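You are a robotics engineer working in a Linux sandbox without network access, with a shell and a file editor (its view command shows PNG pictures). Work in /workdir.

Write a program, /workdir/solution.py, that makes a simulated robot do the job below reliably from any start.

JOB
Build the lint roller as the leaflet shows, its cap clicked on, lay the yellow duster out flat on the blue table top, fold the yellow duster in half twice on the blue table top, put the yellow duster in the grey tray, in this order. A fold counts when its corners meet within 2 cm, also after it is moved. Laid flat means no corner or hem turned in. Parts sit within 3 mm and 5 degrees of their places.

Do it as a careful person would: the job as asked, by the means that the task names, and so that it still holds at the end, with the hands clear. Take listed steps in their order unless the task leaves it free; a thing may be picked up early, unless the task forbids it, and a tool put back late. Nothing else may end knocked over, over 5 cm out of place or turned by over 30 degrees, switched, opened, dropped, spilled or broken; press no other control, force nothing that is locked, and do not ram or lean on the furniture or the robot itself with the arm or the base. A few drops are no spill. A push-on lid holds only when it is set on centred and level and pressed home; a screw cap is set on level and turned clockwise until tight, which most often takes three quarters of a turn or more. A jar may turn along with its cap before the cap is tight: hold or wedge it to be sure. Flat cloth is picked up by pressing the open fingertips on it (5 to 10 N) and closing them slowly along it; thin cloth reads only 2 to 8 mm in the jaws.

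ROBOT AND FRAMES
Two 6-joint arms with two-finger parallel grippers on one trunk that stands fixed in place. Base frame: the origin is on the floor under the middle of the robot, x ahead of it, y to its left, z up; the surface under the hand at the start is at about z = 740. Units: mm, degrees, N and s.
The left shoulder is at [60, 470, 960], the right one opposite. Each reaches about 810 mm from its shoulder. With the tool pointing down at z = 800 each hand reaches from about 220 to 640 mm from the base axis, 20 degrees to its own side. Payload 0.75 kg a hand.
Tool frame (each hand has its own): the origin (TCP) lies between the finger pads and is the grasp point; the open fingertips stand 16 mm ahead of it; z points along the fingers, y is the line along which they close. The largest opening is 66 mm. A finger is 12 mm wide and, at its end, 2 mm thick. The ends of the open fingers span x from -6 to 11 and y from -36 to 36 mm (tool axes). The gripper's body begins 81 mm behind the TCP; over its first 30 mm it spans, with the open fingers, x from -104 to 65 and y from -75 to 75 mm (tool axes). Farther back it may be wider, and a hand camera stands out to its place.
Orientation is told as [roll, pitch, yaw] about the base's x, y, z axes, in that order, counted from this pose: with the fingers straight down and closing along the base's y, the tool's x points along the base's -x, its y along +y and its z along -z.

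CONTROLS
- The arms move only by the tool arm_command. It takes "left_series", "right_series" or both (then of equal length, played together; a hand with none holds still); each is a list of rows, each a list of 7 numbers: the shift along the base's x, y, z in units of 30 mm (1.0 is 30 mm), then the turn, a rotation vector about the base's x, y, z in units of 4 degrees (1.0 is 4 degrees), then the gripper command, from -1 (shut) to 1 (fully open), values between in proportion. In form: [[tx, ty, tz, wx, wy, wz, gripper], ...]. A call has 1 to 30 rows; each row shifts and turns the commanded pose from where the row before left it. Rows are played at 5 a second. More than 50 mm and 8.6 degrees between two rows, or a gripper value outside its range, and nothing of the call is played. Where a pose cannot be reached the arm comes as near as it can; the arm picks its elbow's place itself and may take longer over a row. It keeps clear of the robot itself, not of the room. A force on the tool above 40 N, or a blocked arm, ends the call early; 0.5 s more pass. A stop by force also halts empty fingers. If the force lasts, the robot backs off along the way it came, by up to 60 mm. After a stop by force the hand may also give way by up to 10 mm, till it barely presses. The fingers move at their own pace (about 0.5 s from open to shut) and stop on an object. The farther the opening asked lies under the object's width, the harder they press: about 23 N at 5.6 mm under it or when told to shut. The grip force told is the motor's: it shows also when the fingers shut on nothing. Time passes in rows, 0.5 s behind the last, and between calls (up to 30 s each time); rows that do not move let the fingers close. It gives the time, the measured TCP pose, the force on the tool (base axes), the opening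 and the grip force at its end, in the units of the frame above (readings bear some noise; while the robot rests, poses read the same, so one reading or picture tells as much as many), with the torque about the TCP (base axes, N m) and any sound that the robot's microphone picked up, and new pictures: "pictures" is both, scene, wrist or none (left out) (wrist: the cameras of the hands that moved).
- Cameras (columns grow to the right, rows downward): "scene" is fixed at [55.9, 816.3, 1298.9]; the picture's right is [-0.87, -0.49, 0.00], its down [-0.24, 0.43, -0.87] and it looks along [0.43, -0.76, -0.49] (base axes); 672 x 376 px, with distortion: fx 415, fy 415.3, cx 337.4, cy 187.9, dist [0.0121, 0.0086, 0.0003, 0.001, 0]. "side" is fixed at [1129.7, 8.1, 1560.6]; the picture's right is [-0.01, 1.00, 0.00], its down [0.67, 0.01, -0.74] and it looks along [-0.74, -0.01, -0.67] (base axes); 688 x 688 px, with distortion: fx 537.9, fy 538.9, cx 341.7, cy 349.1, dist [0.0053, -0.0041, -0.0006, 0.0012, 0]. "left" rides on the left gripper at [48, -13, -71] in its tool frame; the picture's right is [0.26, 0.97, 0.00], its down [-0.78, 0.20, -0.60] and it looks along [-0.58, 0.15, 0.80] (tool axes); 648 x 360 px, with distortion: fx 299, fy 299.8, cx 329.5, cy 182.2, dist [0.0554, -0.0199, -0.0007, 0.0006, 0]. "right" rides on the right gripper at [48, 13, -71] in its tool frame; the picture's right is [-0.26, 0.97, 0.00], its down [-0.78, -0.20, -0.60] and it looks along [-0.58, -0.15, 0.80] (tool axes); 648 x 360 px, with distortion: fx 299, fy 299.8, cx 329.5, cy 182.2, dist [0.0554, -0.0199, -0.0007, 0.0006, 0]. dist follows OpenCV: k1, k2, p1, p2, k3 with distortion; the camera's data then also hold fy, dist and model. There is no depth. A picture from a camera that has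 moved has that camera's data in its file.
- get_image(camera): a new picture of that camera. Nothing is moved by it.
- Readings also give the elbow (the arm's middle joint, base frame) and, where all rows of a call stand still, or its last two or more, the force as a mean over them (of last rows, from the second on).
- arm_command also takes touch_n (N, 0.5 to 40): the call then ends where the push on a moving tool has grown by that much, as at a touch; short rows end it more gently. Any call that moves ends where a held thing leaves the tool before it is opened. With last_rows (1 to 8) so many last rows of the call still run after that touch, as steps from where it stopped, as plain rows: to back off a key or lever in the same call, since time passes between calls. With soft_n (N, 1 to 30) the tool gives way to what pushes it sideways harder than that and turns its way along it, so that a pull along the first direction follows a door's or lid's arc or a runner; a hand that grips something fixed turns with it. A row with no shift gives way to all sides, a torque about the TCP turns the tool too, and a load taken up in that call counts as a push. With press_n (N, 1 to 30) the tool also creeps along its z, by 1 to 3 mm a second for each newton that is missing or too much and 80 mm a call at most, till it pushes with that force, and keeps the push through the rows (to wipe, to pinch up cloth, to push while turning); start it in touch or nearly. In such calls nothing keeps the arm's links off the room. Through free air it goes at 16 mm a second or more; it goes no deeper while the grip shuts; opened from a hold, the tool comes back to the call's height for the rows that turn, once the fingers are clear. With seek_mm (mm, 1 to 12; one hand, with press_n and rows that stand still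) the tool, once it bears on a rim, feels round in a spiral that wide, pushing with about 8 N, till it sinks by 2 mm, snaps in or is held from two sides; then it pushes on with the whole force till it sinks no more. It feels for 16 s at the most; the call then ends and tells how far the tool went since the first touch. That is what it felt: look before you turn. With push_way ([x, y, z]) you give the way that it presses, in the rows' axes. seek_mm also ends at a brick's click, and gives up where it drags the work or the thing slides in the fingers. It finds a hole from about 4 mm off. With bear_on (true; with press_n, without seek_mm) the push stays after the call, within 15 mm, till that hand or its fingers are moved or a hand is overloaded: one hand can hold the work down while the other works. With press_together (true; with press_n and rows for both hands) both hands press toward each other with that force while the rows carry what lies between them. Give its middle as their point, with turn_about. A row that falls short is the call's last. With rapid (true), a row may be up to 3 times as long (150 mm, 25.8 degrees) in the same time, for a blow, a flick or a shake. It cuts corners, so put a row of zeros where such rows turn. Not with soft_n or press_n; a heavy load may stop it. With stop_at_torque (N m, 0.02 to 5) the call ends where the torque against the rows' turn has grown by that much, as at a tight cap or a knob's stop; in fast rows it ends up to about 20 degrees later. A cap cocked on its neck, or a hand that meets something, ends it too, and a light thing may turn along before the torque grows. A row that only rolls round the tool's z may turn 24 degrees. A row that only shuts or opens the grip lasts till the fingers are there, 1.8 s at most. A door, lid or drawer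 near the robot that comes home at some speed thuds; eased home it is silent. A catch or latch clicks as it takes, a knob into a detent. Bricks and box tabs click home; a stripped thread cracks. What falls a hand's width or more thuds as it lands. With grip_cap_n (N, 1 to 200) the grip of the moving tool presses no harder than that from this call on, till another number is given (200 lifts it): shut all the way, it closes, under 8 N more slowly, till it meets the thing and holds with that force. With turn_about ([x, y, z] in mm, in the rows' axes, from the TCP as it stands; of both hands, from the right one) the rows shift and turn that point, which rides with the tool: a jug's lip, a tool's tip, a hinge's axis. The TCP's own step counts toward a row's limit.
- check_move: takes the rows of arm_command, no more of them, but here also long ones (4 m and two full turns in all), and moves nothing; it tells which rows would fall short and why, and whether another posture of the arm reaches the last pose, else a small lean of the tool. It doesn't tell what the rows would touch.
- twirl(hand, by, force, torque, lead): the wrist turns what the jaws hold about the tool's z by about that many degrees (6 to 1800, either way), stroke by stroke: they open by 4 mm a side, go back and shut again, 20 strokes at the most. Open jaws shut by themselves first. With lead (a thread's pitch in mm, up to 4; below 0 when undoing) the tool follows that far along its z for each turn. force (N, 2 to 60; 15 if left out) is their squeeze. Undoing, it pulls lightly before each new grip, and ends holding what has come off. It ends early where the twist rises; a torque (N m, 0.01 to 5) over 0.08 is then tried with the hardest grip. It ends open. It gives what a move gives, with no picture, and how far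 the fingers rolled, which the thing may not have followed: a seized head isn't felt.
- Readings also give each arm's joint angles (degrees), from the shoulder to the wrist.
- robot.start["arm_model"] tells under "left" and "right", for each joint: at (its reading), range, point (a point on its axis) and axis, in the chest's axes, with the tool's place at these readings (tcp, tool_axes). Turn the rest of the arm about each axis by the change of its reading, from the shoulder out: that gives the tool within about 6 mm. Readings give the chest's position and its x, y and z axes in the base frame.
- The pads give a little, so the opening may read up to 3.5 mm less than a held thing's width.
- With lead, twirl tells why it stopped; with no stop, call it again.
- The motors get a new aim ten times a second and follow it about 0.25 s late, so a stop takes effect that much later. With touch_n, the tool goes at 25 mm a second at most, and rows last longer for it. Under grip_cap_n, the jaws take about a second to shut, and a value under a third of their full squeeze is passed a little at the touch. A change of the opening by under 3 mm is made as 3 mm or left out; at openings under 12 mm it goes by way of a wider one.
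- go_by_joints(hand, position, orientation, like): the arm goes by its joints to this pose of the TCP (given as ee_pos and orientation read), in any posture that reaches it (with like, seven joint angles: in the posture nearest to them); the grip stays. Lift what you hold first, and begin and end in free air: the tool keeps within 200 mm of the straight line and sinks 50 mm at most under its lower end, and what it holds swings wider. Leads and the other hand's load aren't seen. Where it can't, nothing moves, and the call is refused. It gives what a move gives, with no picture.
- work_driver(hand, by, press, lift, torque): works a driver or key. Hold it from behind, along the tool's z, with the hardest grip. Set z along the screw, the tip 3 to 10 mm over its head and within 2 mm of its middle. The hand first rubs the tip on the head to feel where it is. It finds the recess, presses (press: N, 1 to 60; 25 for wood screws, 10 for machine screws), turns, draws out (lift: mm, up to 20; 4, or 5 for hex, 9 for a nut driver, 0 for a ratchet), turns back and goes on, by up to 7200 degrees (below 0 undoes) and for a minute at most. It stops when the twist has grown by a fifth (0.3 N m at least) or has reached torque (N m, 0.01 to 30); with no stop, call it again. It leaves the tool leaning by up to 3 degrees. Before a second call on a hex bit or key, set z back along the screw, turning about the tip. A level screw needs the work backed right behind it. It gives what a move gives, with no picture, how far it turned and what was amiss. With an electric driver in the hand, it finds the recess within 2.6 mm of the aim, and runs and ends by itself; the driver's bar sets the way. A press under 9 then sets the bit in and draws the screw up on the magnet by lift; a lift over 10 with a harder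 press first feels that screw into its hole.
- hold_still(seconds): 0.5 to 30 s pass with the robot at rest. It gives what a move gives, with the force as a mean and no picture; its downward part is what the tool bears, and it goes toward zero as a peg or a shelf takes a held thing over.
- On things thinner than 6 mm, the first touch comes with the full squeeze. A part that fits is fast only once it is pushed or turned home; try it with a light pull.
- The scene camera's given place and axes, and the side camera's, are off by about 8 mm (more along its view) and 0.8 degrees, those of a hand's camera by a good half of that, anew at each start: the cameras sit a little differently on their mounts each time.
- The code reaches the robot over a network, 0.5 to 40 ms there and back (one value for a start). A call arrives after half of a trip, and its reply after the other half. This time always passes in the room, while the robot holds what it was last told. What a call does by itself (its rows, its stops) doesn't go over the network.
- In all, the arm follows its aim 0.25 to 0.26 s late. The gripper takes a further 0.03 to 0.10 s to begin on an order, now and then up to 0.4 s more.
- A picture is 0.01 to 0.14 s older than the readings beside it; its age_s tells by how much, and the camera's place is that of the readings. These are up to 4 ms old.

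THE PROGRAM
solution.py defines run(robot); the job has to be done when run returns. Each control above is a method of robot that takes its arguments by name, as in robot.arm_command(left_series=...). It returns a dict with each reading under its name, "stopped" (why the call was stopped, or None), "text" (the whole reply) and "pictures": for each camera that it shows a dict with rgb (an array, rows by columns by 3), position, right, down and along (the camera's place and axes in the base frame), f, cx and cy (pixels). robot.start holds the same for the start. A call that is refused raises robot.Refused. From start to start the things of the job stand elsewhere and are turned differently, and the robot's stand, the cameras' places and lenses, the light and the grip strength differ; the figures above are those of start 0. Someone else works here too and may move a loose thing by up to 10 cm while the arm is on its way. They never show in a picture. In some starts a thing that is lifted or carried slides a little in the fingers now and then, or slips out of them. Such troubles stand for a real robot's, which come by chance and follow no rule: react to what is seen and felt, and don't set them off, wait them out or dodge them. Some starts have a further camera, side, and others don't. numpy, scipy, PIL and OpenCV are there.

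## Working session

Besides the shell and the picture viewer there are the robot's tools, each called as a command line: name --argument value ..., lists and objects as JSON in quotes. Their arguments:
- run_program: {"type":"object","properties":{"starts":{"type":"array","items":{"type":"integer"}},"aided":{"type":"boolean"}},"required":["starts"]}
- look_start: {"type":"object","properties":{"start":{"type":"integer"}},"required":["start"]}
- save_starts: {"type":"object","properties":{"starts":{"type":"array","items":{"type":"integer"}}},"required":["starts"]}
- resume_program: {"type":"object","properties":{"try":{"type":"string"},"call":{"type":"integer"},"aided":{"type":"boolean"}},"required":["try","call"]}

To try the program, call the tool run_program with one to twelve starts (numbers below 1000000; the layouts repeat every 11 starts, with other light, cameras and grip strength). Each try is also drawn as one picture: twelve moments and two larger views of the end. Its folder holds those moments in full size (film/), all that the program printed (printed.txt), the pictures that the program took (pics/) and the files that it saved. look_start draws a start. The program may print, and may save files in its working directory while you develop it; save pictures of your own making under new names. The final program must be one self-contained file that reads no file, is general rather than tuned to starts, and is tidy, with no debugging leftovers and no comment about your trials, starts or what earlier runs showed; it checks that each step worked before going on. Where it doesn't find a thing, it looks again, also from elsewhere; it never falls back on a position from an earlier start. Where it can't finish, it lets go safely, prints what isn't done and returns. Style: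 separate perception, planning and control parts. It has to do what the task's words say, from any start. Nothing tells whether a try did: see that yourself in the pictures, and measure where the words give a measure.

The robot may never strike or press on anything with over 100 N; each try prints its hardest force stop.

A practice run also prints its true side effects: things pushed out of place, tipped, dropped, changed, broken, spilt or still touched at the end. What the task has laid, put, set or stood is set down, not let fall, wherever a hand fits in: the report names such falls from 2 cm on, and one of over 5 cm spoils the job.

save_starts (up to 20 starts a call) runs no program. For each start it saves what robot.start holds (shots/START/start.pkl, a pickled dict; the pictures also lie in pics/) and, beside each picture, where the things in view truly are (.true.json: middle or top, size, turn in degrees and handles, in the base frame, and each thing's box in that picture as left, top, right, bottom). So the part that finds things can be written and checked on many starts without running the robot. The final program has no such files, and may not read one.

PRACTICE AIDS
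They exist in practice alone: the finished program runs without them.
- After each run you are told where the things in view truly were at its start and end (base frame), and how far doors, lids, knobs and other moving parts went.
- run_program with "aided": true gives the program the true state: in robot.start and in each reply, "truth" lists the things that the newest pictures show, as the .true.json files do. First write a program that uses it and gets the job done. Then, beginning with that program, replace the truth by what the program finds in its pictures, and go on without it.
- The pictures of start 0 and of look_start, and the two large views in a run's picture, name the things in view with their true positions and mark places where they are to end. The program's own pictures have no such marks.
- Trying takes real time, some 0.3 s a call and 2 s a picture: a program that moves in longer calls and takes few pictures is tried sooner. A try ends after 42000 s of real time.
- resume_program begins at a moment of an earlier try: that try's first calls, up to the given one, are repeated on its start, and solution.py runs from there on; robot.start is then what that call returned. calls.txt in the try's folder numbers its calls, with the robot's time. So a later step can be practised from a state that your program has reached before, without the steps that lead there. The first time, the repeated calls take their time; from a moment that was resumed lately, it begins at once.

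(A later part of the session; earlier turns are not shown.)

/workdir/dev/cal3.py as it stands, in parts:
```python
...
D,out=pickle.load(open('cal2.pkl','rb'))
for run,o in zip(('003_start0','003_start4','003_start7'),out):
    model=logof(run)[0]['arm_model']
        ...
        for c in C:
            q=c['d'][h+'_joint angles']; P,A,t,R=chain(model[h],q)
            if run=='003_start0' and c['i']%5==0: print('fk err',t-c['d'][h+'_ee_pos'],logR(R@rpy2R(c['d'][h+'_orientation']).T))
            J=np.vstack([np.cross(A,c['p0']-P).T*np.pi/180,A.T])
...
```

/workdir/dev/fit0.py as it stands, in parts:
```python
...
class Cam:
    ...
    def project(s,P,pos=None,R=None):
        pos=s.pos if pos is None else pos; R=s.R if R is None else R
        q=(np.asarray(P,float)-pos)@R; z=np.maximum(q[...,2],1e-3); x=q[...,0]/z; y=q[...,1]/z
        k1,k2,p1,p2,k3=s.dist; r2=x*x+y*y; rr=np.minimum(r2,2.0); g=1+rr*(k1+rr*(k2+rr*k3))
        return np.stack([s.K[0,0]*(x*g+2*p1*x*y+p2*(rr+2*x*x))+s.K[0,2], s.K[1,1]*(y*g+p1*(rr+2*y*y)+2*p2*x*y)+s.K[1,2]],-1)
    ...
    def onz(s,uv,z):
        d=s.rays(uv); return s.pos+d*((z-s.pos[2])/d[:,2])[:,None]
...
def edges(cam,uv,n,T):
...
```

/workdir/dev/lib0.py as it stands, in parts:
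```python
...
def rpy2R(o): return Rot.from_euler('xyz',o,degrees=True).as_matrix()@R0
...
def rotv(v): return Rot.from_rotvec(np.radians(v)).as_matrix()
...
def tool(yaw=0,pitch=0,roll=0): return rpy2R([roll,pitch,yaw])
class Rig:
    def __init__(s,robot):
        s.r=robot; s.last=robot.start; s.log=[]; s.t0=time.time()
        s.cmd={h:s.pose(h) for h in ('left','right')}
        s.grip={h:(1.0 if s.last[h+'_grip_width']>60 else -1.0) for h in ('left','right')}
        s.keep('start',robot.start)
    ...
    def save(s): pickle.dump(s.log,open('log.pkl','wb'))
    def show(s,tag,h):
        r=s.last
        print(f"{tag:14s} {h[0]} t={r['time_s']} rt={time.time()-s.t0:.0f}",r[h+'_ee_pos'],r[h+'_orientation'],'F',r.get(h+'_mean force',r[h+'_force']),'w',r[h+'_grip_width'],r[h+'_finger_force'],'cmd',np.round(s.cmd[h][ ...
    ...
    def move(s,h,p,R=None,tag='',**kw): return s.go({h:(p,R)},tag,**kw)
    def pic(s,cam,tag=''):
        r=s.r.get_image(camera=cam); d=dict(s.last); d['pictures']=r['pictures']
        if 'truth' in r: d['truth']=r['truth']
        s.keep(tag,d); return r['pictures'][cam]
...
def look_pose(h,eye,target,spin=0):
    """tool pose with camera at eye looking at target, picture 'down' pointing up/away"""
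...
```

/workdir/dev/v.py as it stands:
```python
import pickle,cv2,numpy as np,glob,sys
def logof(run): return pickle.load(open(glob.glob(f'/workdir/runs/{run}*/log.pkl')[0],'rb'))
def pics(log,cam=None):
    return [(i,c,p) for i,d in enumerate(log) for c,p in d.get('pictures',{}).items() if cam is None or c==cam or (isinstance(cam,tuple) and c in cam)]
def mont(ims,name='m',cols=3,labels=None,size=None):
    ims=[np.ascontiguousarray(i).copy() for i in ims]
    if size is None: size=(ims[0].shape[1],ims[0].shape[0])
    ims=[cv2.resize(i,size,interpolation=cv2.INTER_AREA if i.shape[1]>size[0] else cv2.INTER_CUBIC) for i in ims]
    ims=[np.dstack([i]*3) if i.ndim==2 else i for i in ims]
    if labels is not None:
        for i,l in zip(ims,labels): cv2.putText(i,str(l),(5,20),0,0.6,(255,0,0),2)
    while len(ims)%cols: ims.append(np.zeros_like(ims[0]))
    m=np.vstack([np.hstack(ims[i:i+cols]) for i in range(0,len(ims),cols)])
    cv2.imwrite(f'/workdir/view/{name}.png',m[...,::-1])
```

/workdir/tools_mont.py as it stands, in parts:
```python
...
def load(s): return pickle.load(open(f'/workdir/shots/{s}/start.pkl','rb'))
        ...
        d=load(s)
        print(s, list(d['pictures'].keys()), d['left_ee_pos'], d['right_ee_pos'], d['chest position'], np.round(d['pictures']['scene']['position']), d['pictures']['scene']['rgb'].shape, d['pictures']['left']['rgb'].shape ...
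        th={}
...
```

View /workdir/view/m.png

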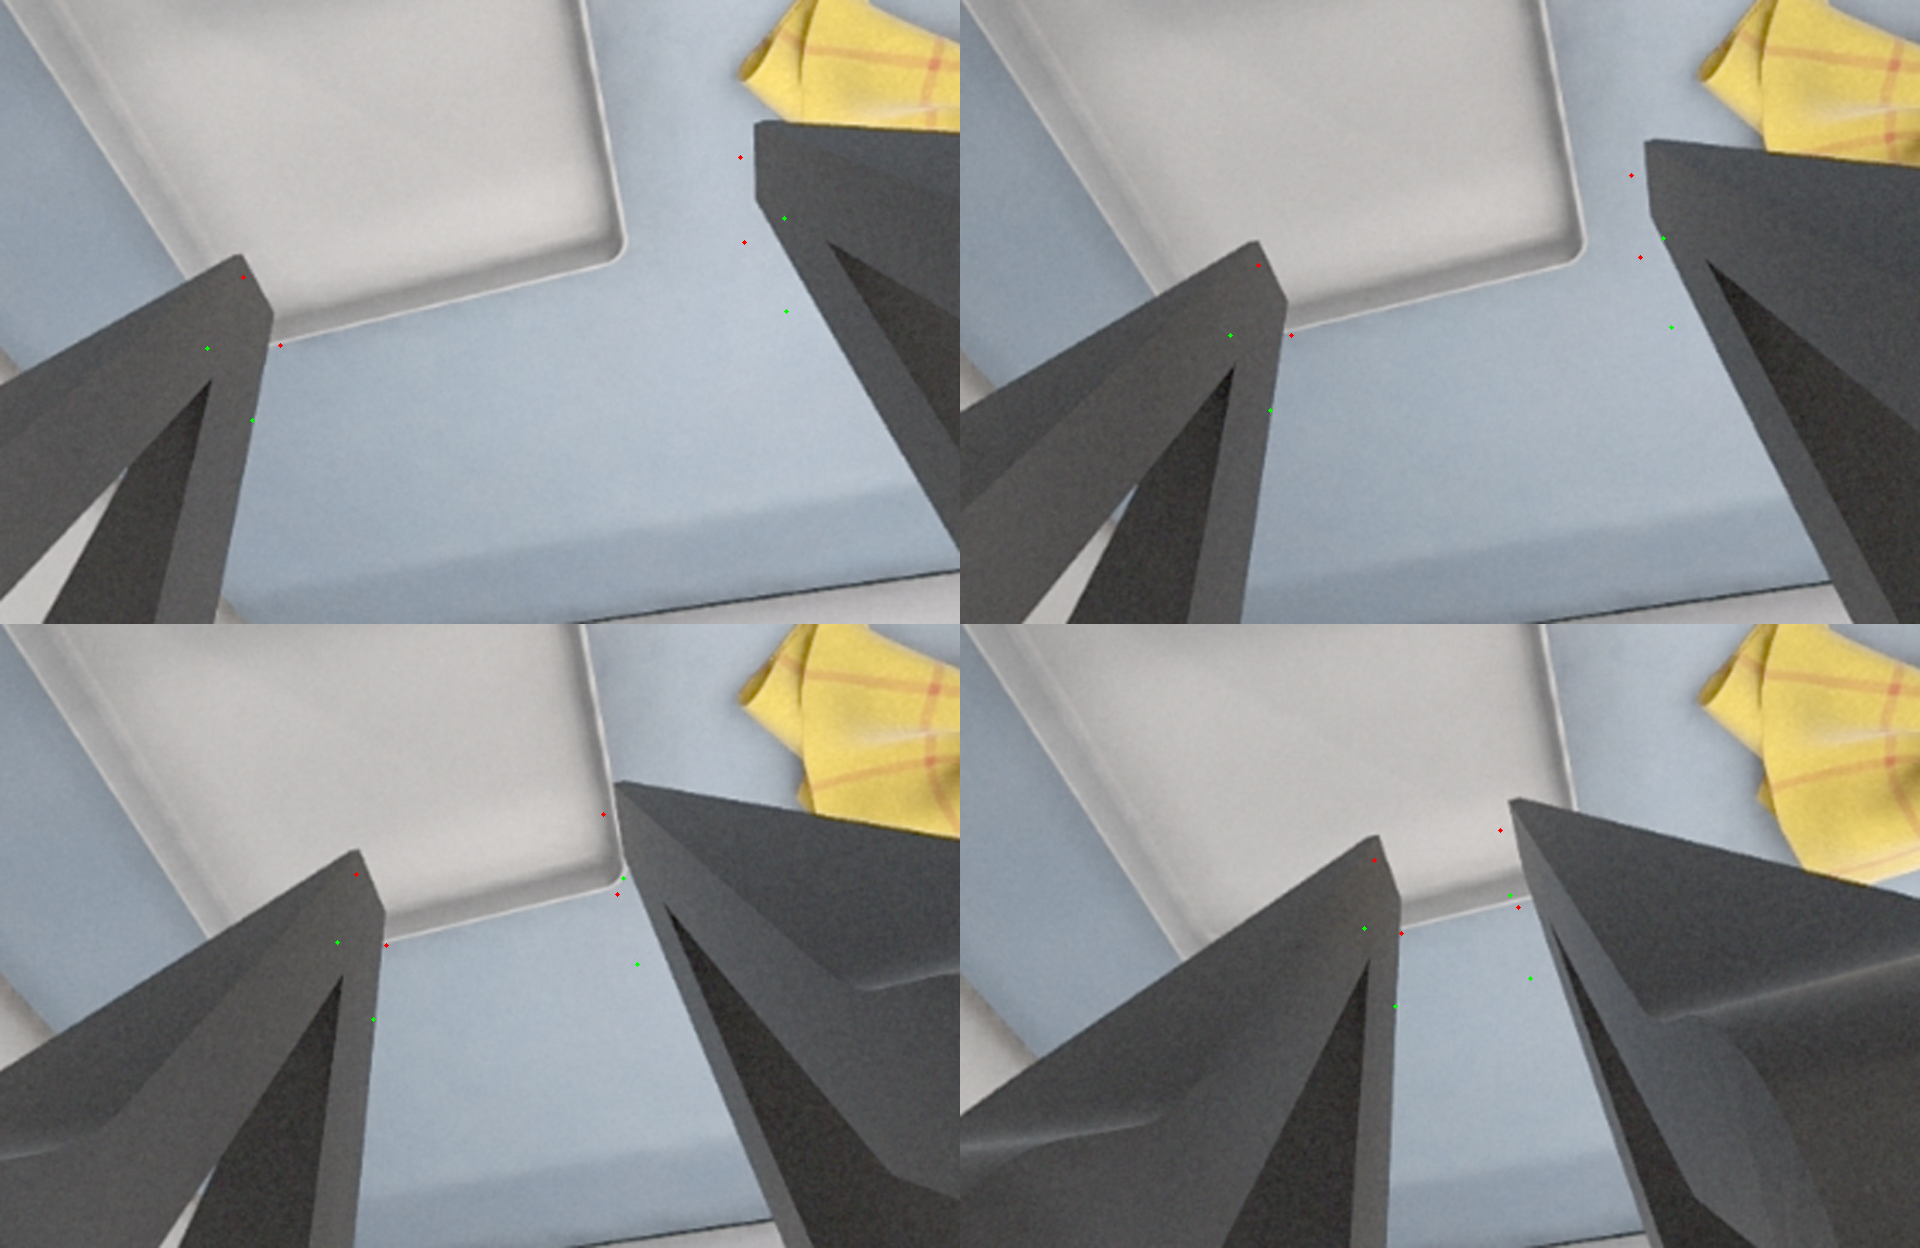

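```bash
cd /workdir/dev; cat > cal4.py <<'EOF'
from v import *; from fit0 import *; from lib0 import *
np.set_printoptions(suppress=True,linewidth=200,precision=2)
sys.path.insert(0,'/workdir'); from tools_mont import load
G=np.array([-1.5,10,16,0,2.5,-17,0,14,25.])  # xa xb za ya yb xc yc xd yd
def lines(G,w):
    xa,xb,za,ya,yb,xc,yc,xd,yd=G; P=[];T=[]
    for s in (-1,1):
        A=np.array([xa,s*(w/2+ya),za]);B=np.array([xb,s*(w/2+ya),za]);B2=np.array([xb,s*(w/2+yb),za]);C=np.array([xc,s*(w/2+yc),-30]);Dd=np.array([xd,s*(w/2+yd),-30])
        for a,b,f in ((A,B,np.linspace(.15,.85,10)),(A,C,np.linspace(.03,.8,25)),(B2,Dd,np.linspace(.03,.8,25))):
            P.append(a+f[:,None]*(b-a)); T.append(np.tile(b-a,(len(f),1)))
    return np.vstack(P),np.vstack(T)
def mk(d,h):
    cam=Cam(d['pictures'][h]); t=np.array(d[h+'_ee_pos']); R=rpy2R(d[h+'_orientation']); cam.raw=np.r_[(cam.pos-t)@R*[1,1 if h=='right' else -1,1]]; cam.Rraw=R.T@cam.R
    cam.w=d[h+'_grip_width']; cam.h=h; cam.img=cv2.GaussianBlur(40*np.log(cam.rgb.astype(np.float32)+20),(0,0),.6); return cam
groups=[]
for s in range(20):
    d=load(s)
    for h in ('left','right'): groups.append([mk(d,h)])
for run,s in (('003_start0',0),('003_start4',4),('003_start7',7)):
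    L=logof(run)
    for k,h in enumerate(('left','right')):
        groups[2*s+k]+=[mk(L[i],h) for i in (1,2,3,6)]
for h in ('left','right'):
    cs=[c for g in groups for c in g if c.h==h]; print(h,np.mean([c.raw for c in cs],0),np.std([c.raw for c in cs],0),np.mean([c.Rraw for c in cs],0).T.round(4).tolist())
    Rm=np.mean([c.Rraw for c in cs],0); U,_,V=np.linalg.svd(Rm); pm=np.mean([c.raw for c in cs],0)*[1,1 if h=='right' else -1,1]
    for c in cs: c.pos=pm; c.R=U@V
X=np.zeros((len(groups),6))
def proj(c,x,G): return c.project(lines(G,c.w)[0],c.pos+x[:3],rotv(x[3:])@c.R)
def match(c,x,G,T):
    P,Tn=lines(G,c.w); uv=proj(c,x,G); t=c.project(P+.01*Tn,c.pos+x[:3],rotv(x[3:])@c.R)-uv; t/=np.linalg.norm(t,axis=1)[:,None]; n=np.column_stack([t[:,1],-t[:,0]])
    off,st=edges(c,uv,n,T); ok=(uv>3).all(1)&(uv<[644,356]).all(1)
    return uv+off[:,None]*n,n,np.clip((st-3)/10,0,1)*ok
for k,g in enumerate(groups):
    c=g[0]; m=(c.rgb.max(2)<55).astype(np.uint8); dt=np.minimum(cv2.distanceTransform(m,2,3)+cv2.distanceTransform(1-m,2,3),12); best=1e9
    for x in np.mgrid[-10:11:1.5,-10:11:1.5,-10:11:2.].reshape(3,-1).T:
        u=np.clip(np.round(c.project(lines(G,c.w)[0] if best==1e9 else P0,c.pos+x)).astype(int),0,[647,359]); P0=lines(G,c.w)[0] if best==1e9 else P0; v=dt[u[:,1],u[:,0]].mean()
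        if v<best: best=v; X[k,:3]=x
known={0:([-3.59,-1.66,-5.56],.8),1:([5.51,3.03,-.83],1.5),8:([1.57,-2.89,-5.9],.8),9:([-.12,-.84,3.51],1.8),14:([1.24,-5.19,-.11],.7),15:([-3.72,1.15,2.38],1.5)}
for T in (14,10,6,4,3,2,2,2):
    n=len(G)+X.size; H=np.zeros((n,n)); b=np.zeros(n); rs=[]
    for k,g in enumerate(groups):
        I=np.r_[:len(G),len(G)+6*k:len(G)+6*k+6]
        for c in g:
            q,nn,w=match(c,X[k],G,T); f=lambda z:((proj(c,X[k]+z[-6:],G+z[:-6])-q)*nn).sum(1); r=f(np.zeros(15)); J=np.column_stack([(f(e*.01)-r)/.01 for e in np.eye(15)])
            W=w**2/(1+(r/(T/4))**2)/.5**2; H[np.ix_(I,I)]+=J.T@(W[:,None]*J); b[I]+=J.T@(W*r); rs.append(r[w>.5])
        I=I[-6:]; pr=1/np.array([3.2]*3+[.3]*3)**2; H[I,I]+=pr; b[I]+=pr*X[k]
        if k in known: I=I[:3]; H[I,I]+=1/known[k][1]**2; b[I]+=(X[k,:3]-known[k][0])/known[k][1]**2
    H[range(9),range(9)]+=.01
    z=-np.linalg.solve(H,b); G=G+z[:9]; X+=z[9:].reshape(-1,6); print(T,G,np.median(np.abs(np.concatenate(rs))))
print(np.sqrt(np.diag(np.linalg.inv(H)))[:30]); print(X.mean(0),X.std(0))
for k in known: print(X[k],known[k])
print([round(float(np.median(np.abs(r))),2) for r in rs])
EOF
time python3 cal4.py
```

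```text
left [ 48.12  12.79 -71.22] [0.6  0.7  0.18] [[0.2558, 0.9667, 0.0006], [-0.7759, 0.2057, -0.5964], [-0.5767, 0.1521, 0.8027]]
right [ 48.07  12.64 -71.59] [0.4  0.5  0.19] [[-0.2561, 0.9667, 0.0006], [-0.7759, -0.2052, -0.5966], [-0.5766, -0.1532, 0.8026]]
14 [ -1.01   9.1   15.81   0.22   1.13 -14.61   2.65  18.16  21.71] 3.185329437255849
10 [ -0.94   8.75  15.48   0.01   2.2  -16.76   4.17  18.05  21.37] 0.8652663230895935
6 [ -0.92   8.73  15.39  -0.02   2.2  -17.16   4.41  18.01  21.37] 0.09685383737086987
4 [ -0.92   8.73  15.37  -0.02   2.22 -17.19   4.42  18.01  21.38] 0.0794426947831969
3 [ -0.92   8.73  15.37  -0.02   2.22 -17.19   4.42  18.01  21.37] 0.07921472936866183
2 [ -0.91   8.73  15.37  -0.02   2.22 -17.17   4.42  18.02  21.35] 0.07853639125824721
2 [ -0.92   8.73  15.37  -0.02   2.22 -17.17   4.42  18.02  21.35] 0.07849549502134022
2 [ -0.92   8.73  15.37  -0.02   2.22 -17.17   4.42  18.02  21.35] 0.07832925766707426
[0.32 0.32 0.32 0.02 0.09 0.34 0.05 0.32 0.18 0.32 0.11 0.32 0.05 0.06 0.03 0.32 0.12 0.32 0.05 0.07 0.04 0.33 0.2  0.33 0.1  0.09 0.06 0.33 0.22 0.33]
[-0.55  0.02 -0.2  -0.06 -0.01 -0.09] [3.79 2.75 4.28 0.25 0.28 0.21]
[-1.88 -1.44 -3.64 -0.11 -0.06 -0.26] ([-3.59, -1.66, -5.56], 0.8)
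[ 6.98  1.9  -1.57  0.48  0.32 -0.31] ([5.51, 3.03, -0.83], 1.5)
[ 1.64 -2.61 -7.27 -0.11  0.16  0.2 ] ([1.57, -2.89, -5.9], 0.8)
[-1.   -2.43  3.34  0.1  -0.24  0.38] ([-0.12, -0.84, 3.51], 1.8)
[ 0.74 -5.59  0.01  0.05 -0.13 -0.22] ([1.24, -5.19, -0.11], 0.7)
[-3.77  3.21  2.51 -0.27 -0.05 -0.23] ([-3.72, 1.15, 2.38], 1.5)
[0.08, 0.09, 0.1, 0.14, 0.25, 0.05, 0.05, 0.08, 0.12, 0.05, 0.1, 0.07, 0.09, 0.09, 0.1, 0.09, 0.07, 0.07, 0.11, 0.1, 0.06, 0.09, 0.11, 0.07, 0.11, 0.09, 0.06, 0.04, 0.06, 0.06, 0.08, 0.07, 0.09, 0.11, 0.06, 0.07, 0.1, 0.07, 0.21, 0.09, 0.07, 0.08, 0.07, 0.07, 0.08, 0.1, 0.05, 0.08, 0.08, 0.06, 0.1, 0.09, 0.06, 0.07, 0.06, 0.07, 0.06, 0.06, 0.08, 0.08, 0.08, 0.12, 0.06, 0.06]
real	0m5.563s
user	0m5.360s
sys	0m0.400s
```

```bash
cd /workdir; cat > solution.py <<'EOF'
import sys; sys.path.insert(0,'/workdir/dev')
sys.stdout=open('out.txt','w',buffering=1)
from lib0 import *
def run(robot):
    g=Rig(robot); L='left'; R='right'
    g.move(L,[350,250,1080],tool(-30,-20))
    g.move(L,*look_pose(L,np.array([400,200,1060.]),[400,-120,1110]),'obs',hold=2)
    for yaw in (0,30,60,90,120,150,180,90,0,-30,-60,-90):
        g.move(R,[400,-120,960],tool(yaw),'r',hold=2); g.pic(L)
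    g.move(R,[400,-120,960],tool(0),'r',hold=2)
    for o in ((90,-30),(90,-60),(90,-90)):
        g.move(R,[400,-80,1060],tool(*o),'r',hold=2); g.pic(L)
    for s in (45,90,135):
        g.move(R,[400,-80,1060],tool(90,-90)@rotv([0,0,s]),'r',hold=2); g.pic(L)
    g.move(R,[400,-80,1060],tool(90,-90),'r',hold=2)
    g.move(R,[400,-120,1000],tool(90,-30),'r',hold=2)
    g.move(R,[400,-120,960],tool(0),'r',hold=2,grip=0)
    for yaw in (0,45,90,135):
        g.move(R,[400,-120,960],tool(yaw),'r',hold=2); g.pic(L)
    g.save()
EOF
```

```text
(no output)
```

run_program --starts '[4]'

```text
start 4: the program ran to its end; ended at 69 s after 50 calls; force stops 0; side effects: none; picture: runs/006_start4/film.png
truly, at the start (base frame, mm): roller drum middle [251.0, 101.0, 784.0], turned -35.0 degrees; bearing ring middle [523.0, 111.0, 746.0], turned -113.0 degrees; fresh lint roll middle [421.0, 366.0, 790.0], turned -69.0 degrees; roller cover middle [262.0, 370.0, 802.0], turned 33.0 degrees; roller end cap middle [434.0, 210.0, 749.0], turned 3.0 degrees; yellow duster middle [494.0, -39.0, 763.0], its own corners [[543.0, 60.0, 745.0], [477.0, -35.0, 741.0], [392.0, -89.0, 742.0], [566.0, -65.0, 742.0]], 18% lying open; blue table top top [560.0, 5.0, 740.0], turned -90.0 degrees; tray top [390.0, -340.0, 744.0], turned -90.0 degrees; lint roller handle middle [490.0, 275.0, 849.0], turned -90.0 degrees; grey tray middle [390.0, -340.0, 755.0], turned -90.0 degrees; leaflet middle [713.0, 275.0, 873.0], turned -107.0 degrees
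truly, at the end (base frame, mm): roller drum middle [251.0, 101.0, 784.0], turned -35.0 degrees; bearing ring middle [523.0, 111.0, 746.0], turned -113.0 degrees; fresh lint roll middle [421.0, 366.0, 790.0], turned -69.0 degrees; roller cover middle [262.0, 370.0, 802.0], turned 33.0 degrees; roller end cap middle [434.0, 210.0, 749.0], turned 3.0 degrees; yellow duster middle [494.0, -39.0, 763.0], its own corners [[543.0, 60.0, 745.0], [477.0, -35.0, 741.0], [392.0, -89.0, 742.0], [566.0, -65.0, 742.0]], 18% lying open; blue table top top [560.0, 5.0, 740.0], turned -90.0 degrees; tray top [390.0, -340.0, 744.0], turned -90.0 degrees; grey tray middle [390.0, -340.0, 755.0], turned -90.0 degrees; lint roller handle middle [490.0, 275.0, 849.0], turned -90.0 degrees; leaflet middle [713.0, 275.0, 873.0], turned -107.0 degrees
```

```bash
cd /workdir/dev; cat > hull.py <<'EOF'
from v import *; from fit0 import *; from kin0 import *
L=logof('006_start4')
off={'left':[0.14,-0.08,-0.29,-0.35,0.29,-0.5],'right':[0.49,-0.05,-0.48,-0.93,-0.41,1.57]}
def true(d,h): return fk(h,np.array(d[h+'_joint angles'])[[0,1,3,4,5,6]]+off[h])
V=[]
for i,c,p in pics(L,'left')[1:]:
    cam=Cam(p); t,R=true(L[i],'left'); t0=np.array(L[i]['left_ee_pos']); R0_=rpy2R(L[i]['left_orientation'])
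    cam.pos=t+R@((cam.pos-t0)@R0_+[1.64,-2.61,-7.27]); cam.R=R@R0_.T@cam.R
    t,R=true(L[i],'right'); cam.pos=(cam.pos-t)@R; cam.R=R.T@cam.R; cam.w=L[i]['right_grip_width']; V.append(cam)
ims=[]
for k,ax in ((0,1),(3,0),(6,1),(14,2),(20,0),(18,1)):
    cam=V[k]; s=2.4; a=(np.arange(720)-360)/s; b=(np.arange(620)-560)/s
    A,B=np.meshgrid(a,b); P=np.zeros(A.shape+(3,))
    ax=int(np.argmax(np.abs(cam.pos+[0,0,100])))
    if ax==1: P[...,0]=A;P[...,2]=B
    elif ax==0: P[...,1]=A;P[...,2]=B
    else: P[...,1]=A;P[...,0]=B+110;P[...,2]=-90
    u=cam.project(P).astype(np.float32); im=cv2.remap(cam.rgb,u[...,0],u[...,1],cv2.INTER_CUBIC); im=(255*(im/255.)**.6).astype(np.uint8)
    for v in range(-140,141,20):
        x=int(v*s+360); im[:,x]=im[:,x]*.7+[60,0,0]; cv2.putText(im,str(v),(x-12,612),0,.35,(255,255,0))
    for v in range(-220,21,20):
        y=int(v*s+560); im[y]=im[y]*.7+[60,0,0]; cv2.putText(im,str(v+(110 if ax==2 else 0)),(0,y),0,.35,(255,255,0))
    cv2.putText(im,f'ax{ax} cam{np.round(cam.pos)} w{cam.w}',(60,20),0,.5,(255,0,0),1); ims.append(im)
mont(ims,cols=3)
EOF
python3 hull.py
```

```text
(no output)
```

View /workdir/view/m.png

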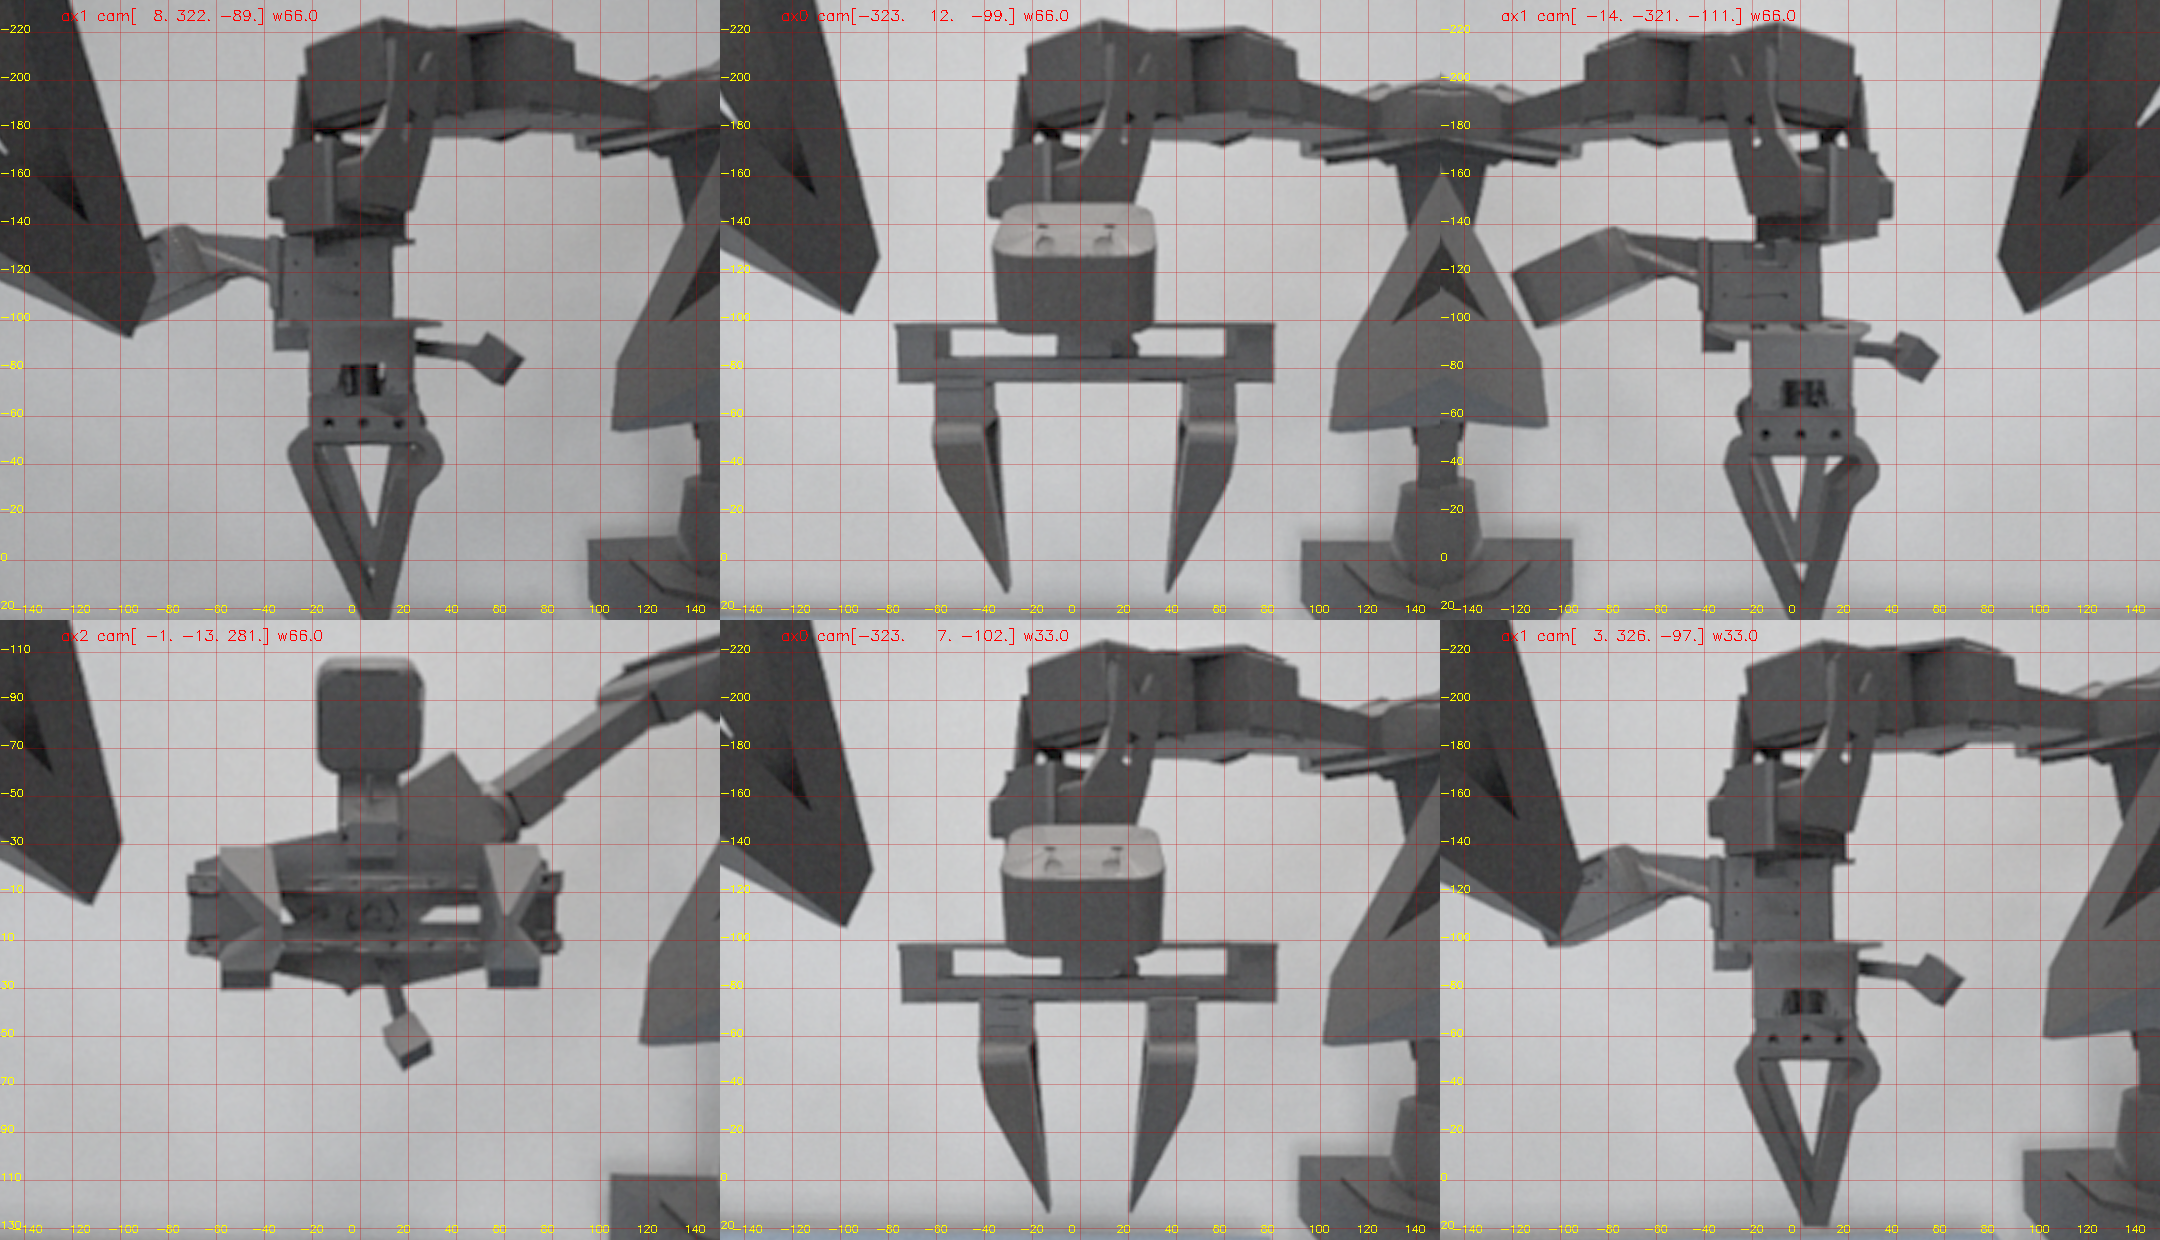

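```bash
mkdir -p /workdir/src; cd /workdir/dev; sed -i 's/cam.img=cv2.GaussianBlur(40\*np.log(cam.rgb.astype(np.float32)+20),(0,0),.6); //' cal4.py; python3 cal4.py | sed -n '10p'; python3 -c "
from fit0 import *; import sys; sys.path.insert(0,'/workdir'); from tools_mont import load
c=Cam(load(0)['pictures']['side'])
print(c.onz([[80,302],[350,301],[621,300]],833))
d=c.rays([[350,319]])[0]; print(c.pos+d*(c.onz([[350,301]],833)[0,0]-c.pos[0])/d[0])
"
cd ../src; cat > a_geometry.py <<'EOF'
"""Build a lint roller, then spread a duster, fold it twice and put it in a tray.

The program has five parts: geometry, perception, planning, control and the job.
Lengths are in mm and angles in degrees, in the robot's base frame unless told otherwise.
"""
from collections import namedtuple
from itertools import combinations, product

import cv2
import numpy as np
from scipy.optimize import least_squares
from scipy.spatial.transform import Rotation

# ======================================================================================
# Geometry
# ======================================================================================

TABLE_Z = 740.0
HANDS = ("left", "right")
UP = np.array([0.0, 0.0, 1.0])
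TOOL_DOWN = np.diag([-1.0, 1.0, -1.0])


class Failure(Exception):
    """A step of the job can't be done."""


def unit(v):
    v = np.asarray(v, float)
    return v / np.maximum(np.linalg.norm(v, axis=-1, keepdims=True), 1e-9)


def norm(v):
    return np.linalg.norm(v, axis=-1)


def rot(vector):
    """The matrix of a rotation vector."""
    return cv2.Rodrigues(np.radians(np.asarray(vector, float)))[0]


def rotvec(matrix):
    return np.degrees(Rotation.from_matrix(matrix).as_rotvec())


def turn_between(a, b):
    """The least rotation that takes direction a to direction b."""
    axis = np.cross(a, b)
    return rot(unit(axis) * np.degrees(np.arctan2(norm(axis), np.dot(a, b))))


def heading(v):
    return np.degrees(np.arctan2(v[1], v[0]))


def toward(angle):
    return np.array([np.cos(np.radians(angle)), np.sin(np.radians(angle))])


def wrap(angle):
    return (angle + 180) % 360 - 180


def at_height(xy, z):
    return np.array([xy[0], xy[1], z], float)


def tool_axes(azimuth, lean):
    """Tool axes with the fingers leaning from straight down toward the azimuth."""
    return rot([0, 0, azimuth]) @ rot([0, -lean, 0]) @ TOOL_DOWN


class Pose(namedtuple("Pose", "p R")):
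    """A place p and axes R (as columns)."""

    def __matmul__(self, other):
        return Pose(self.p + self.R @ other.p, self.R @ other.R)

    def inverse(self):
        return Pose(-self.p @ self.R, self.R.T)

    def to_world(self, points):
        return np.asarray(points, float) @ self.R.T + self.p

    def to_local(self, points):
        return (np.asarray(points, float) - self.p) @ self.R

    def shifted(self, by):
        return Pose(self.p + by, self.R)

    def nudged(self, step):
        """Shifted by step[:3] and turned by step[3:], both in its own axes."""
        return self @ Pose(np.asarray(step[:3], float), rot(step[3:]))

    def step_to(self, other):
        change = self.inverse() @ other
        return np.r_[change.p, rotvec(change.R)]


def upright(xy, z=TABLE_Z):
    return Pose(at_height(xy, z), np.eye(3))


class Arm:
    """The kinematics of one arm, with the calibration of its joints and its camera."""

    UPPER = np.array([60.0, 0.0, 300.0])
    FOREARM, HAND = 300.0, 199.75
    LIMITS = np.array([[-170, -98, 12, -120, 18, -168], [170, 66, 170, 120, 121, 168]])
    LINK_TO_TOOL = np.array([[0.0, 0, 1], [0, 1, 0], [-1, 0, 0]])

    def __init__(self, hand):
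        self.hand = hand
        self.side = side = 1 if hand == "right" else -1
        self.shoulder = np.array([60.0, -470.0 * side, 960.0])
        self.offsets = np.zeros(6)
        along = unit([-0.5766, -0.1527 * side, 0.8026])
        right = unit(np.cross([0, 0, side], along) * side * -1)
        self.mount = Pose(np.array([48.1, 12.7 * side, -71.4]),
                          np.column_stack([right, np.cross(along, right), along]))

    def links(self, q):
        """The elbow, the wrist and the tool's pose at the joint angles q."""
        waist = rot([0, 0, self.side * q[0]])
        elbow = self.shoulder + waist @ rot([0, q[1], 0]) @ self.UPPER
        forearm = waist @ rot([0, q[1] + q[2] - 90, 0])
        wrist = elbow + self.FOREARM * forearm[:, 0]
        axes = (forearm @ rot([self.side * q[3], 0, 0]) @ rot([0, q[4], 0])
                @ rot([self.side * q[5], 0, 0]) @ self.LINK_TO_TOOL)
        return elbow, wrist, Pose(wrist + self.HAND * axes[:, 2], axes)

    def pose(self, q):
        return self.links(q)[2]

    def joints(self, pose):
        """The joint angles for a tool pose, or None where it is out of easy reach."""
        span = pose.p - self.HAND * pose.R[:, 2] - self.shoulder
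        length, upper = norm(span), norm(self.UPPER)
        if not 120 < length < upper + self.FOREARM - 6:
            return None
        rise = np.degrees(np.arcsin(span[2] / length))
        at_shoulder, at_wrist = (np.degrees(np.arccos((a * a + length ** 2 - b * b) / (2 * a * length)))
                                 for a, b in ((upper, self.FOREARM), (self.FOREARM, upper)))
        lift = np.degrees(np.arctan2(self.UPPER[2], self.UPPER[0])) - rise - at_shoulder
        dip = at_wrist - rise
        m = (rot([0, 0, heading(span)]) @ rot([0, dip, 0])).T @ pose.R @ self.LINK_TO_TOOL.T
        q = np.array([self.side * heading(span), lift, dip + 90 - lift,
                      self.side * heading([-m[2, 0], m[1, 0]]),
                      np.degrees(np.arccos(np.clip(m[0, 0], -1, 1))),
                      self.side * heading([m[0, 2], m[0, 1]])])
        return q if np.all((q > self.LIMITS[0]) & (q < self.LIMITS[1])) else None

    def reading(self, reply):
        """The joint angles and the tool's pose as the motors tell them."""
        q = np.delete(np.array(reply[self.hand + "_joint angles"], float), 2)
        turn = Rotation.from_euler("xyz", reply[self.hand + "_orientation"], degrees=True)
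        return q, Pose(np.array(reply[self.hand + "_ee_pos"], float), turn.as_matrix() @ TOOL_DOWN)

    def corrected(self, q, told, play=0.0):
        """Where the tool truly is when the motors tell q and the pose told."""
        return self.pose(q + self.offsets + play) @ self.pose(q).inverse() @ told

    def outward(self, point):
        return heading(np.asarray(point)[:2] - self.shoulder[:2])


# The roller's parts as stacks of round or ten-sided prisms (radius, bottom, top, sides),
# with the further circles (radius, height) that show on them.
Shape = namedtuple("Shape", "prisms circles")
SHAPES = {
    "holder": Shape([(36.0, 0, 5, 0), (16.4, 5, 48.7, 0)], []),
    "handle": Shape([(10.9, 48.7, 97.2, 0), (28.0, 97.2, 101.2, 0), (5.0, 101.2, 210.5, 0)], [(3.4, 213.4)]),
    "ring": Shape([(16.2, 0, 12, 10)], [(5.25, 12)]),
    "drum": Shape([(18.15, 0, 88, 10)], [(5.2, 88)]),
    "roll": Shape([(23.5, 0, 100, 0)], [(19.7, 100)]),
    "cap": Shape([(21.7, 0, 4.4, 10), (10.5, 4.4, 18, 0)], []),
    "cover": Shape([(27.2, 0, 125, 0)], []),
}
SHAPES["stand"] = Shape(SHAPES["holder"].prisms + SHAPES["handle"].prisms, SHAPES["handle"].circles)
PARTS = ("ring", "drum", "roll", "cap", "cover")

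# A body's pose has its origin in the middle of its foot and its z along its axis.
Body = namedtuple("Body", "name pose")


def height_of(name):
    return SHAPES[name].prisms[-1][2]


def radius_of(name):
    return max(prism[0] for prism in SHAPES[name].prisms)
EOF
cat > b_vision.py <<'EOF'


# ======================================================================================
# Perception: pictures, outlines and calibration
# ======================================================================================

def soft(value, low, high):
    """A ramp from 0 at low to 1 at high."""
    return np.clip((value - low) / (high - low), 0, 1).astype(np.float32)


class View:
    """A picture of a hand's camera, with the arm's readings at that moment."""

    def __init__(self, arm, picture, reply):
        self.arm = arm
        self.q, self.told = arm.reading(reply)
        self.opening = reply[arm.hand + "_grip_width"]
        self.play = np.zeros(6)
        self.rgb = np.asarray(picture["rgb"])
        self.smooth = cv2.GaussianBlur(self.rgb.astype(np.float32), (0, 0), 0.6)
        self.matrix = np.array([[picture["f"], 0, picture["cx"]],
                                [0, picture.get("fy", picture["f"]), picture["cy"]], [0, 0, 1.0]])
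        self.distortion = np.array(picture.get("dist", np.zeros(5)), float)
        self.refresh()

    def refresh(self):
        """Take the arm's newest calibration over."""
        self.tool = self.arm.corrected(self.q, self.told, self.play)
        self.camera = self.tool @ self.arm.mount
        self.free = self._free_of_fingers()

    def _free_of_fingers(self):
        mask = np.zeros(self.rgb.shape[:2], np.uint8)
        for side in (-1, 1):
            rings = [np.array([[x, side * (self.opening / 2 + y), z] for x in xs for y in ys])
                     for z, xs, ys in FINGER_SECTIONS]
            for near, far in zip(rings, rings[1:]):
                corners = self.project(np.vstack([near, far]), self.arm.mount)
                cv2.fillConvexPoly(mask, cv2.convexHull(np.clip(corners, -4e3, 4e3).astype(np.int32)), 1)
        free = cv2.dilate(mask, np.ones((7, 7), np.uint8)) == 0
        free[:4] = free[-3:] = free[:, :3] = free[:, -3:] = False
        return free

    def project(self, points, camera=None):
        local = (camera or self.camera).to_local(points)
        depth = np.maximum(local[..., 2], 1e-2)
        x, y = local[..., 0] / depth, local[..., 1] / depth
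        k1, k2, p1, p2, k3 = self.distortion
        r2 = np.minimum(x * x + y * y, 1.8)
        gain = 1 + r2 * (k1 + r2 * (k2 + r2 * k3))
        xy = np.clip(x * y, -1, 1)
        u = x * gain + 2 * p1 * xy + p2 * (r2 + 2 * np.minimum(x * x, 2))
        v = y * gain + 2 * p2 * xy + p1 * (r2 + 2 * np.minimum(y * y, 2))
        return np.stack([u, v], -1) * np.diag(self.matrix)[:2] + self.matrix[:2, 2]

    def rays(self, pixels):
        flat = cv2.undistortPoints(np.asarray(pixels, float).reshape(-1, 1, 2), self.matrix, self.distortion)
        return unit(np.column_stack([flat.reshape(-1, 2), np.ones(len(flat))]) @ self.camera.R.T)

    def on_level(self, pixels, z):
        """Where the pixels' rays meet the level z."""
        rays = self.rays(pixels)
        return self.camera.p + rays * ((z - self.camera.p[2]) / np.minimum(rays[:, 2], -0.05))[:, None]

    def sample(self, image, pixels):
        """The image's values at the pixels (rows by columns by 2), zero outside."""
        pixels = np.clip(pixels, -50, 2000).astype(np.float32)
        return cv2.remap(image, pixels[..., 0], pixels[..., 1], cv2.INTER_LINEAR)

    def shows(self, pixels):
        column, row = np.clip(np.round(pixels), 0, np.array(self.free.shape[::-1]) - 1).astype(int).T
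        return self.free[row, column].T

    @property
    def colours(self):
        """How well each pixel fits each of the colours of the job, from 0 to 1."""
        if not hasattr(self, "_colours"):
            red, green, blue = np.moveaxis(np.log(self.smooth + 8), 2, 0)
            light, cool = (red + green + blue) / 3, blue - red
            table = self.free & (cool > 0.15) & (blue > green + 0.05) & (light > 3.9)
            if table.sum() > 2000:
                light, cool = light - np.median(light[table]), cool - np.median(cool[table])
            else:
                light, cool = light - 4.85, cool - 0.4
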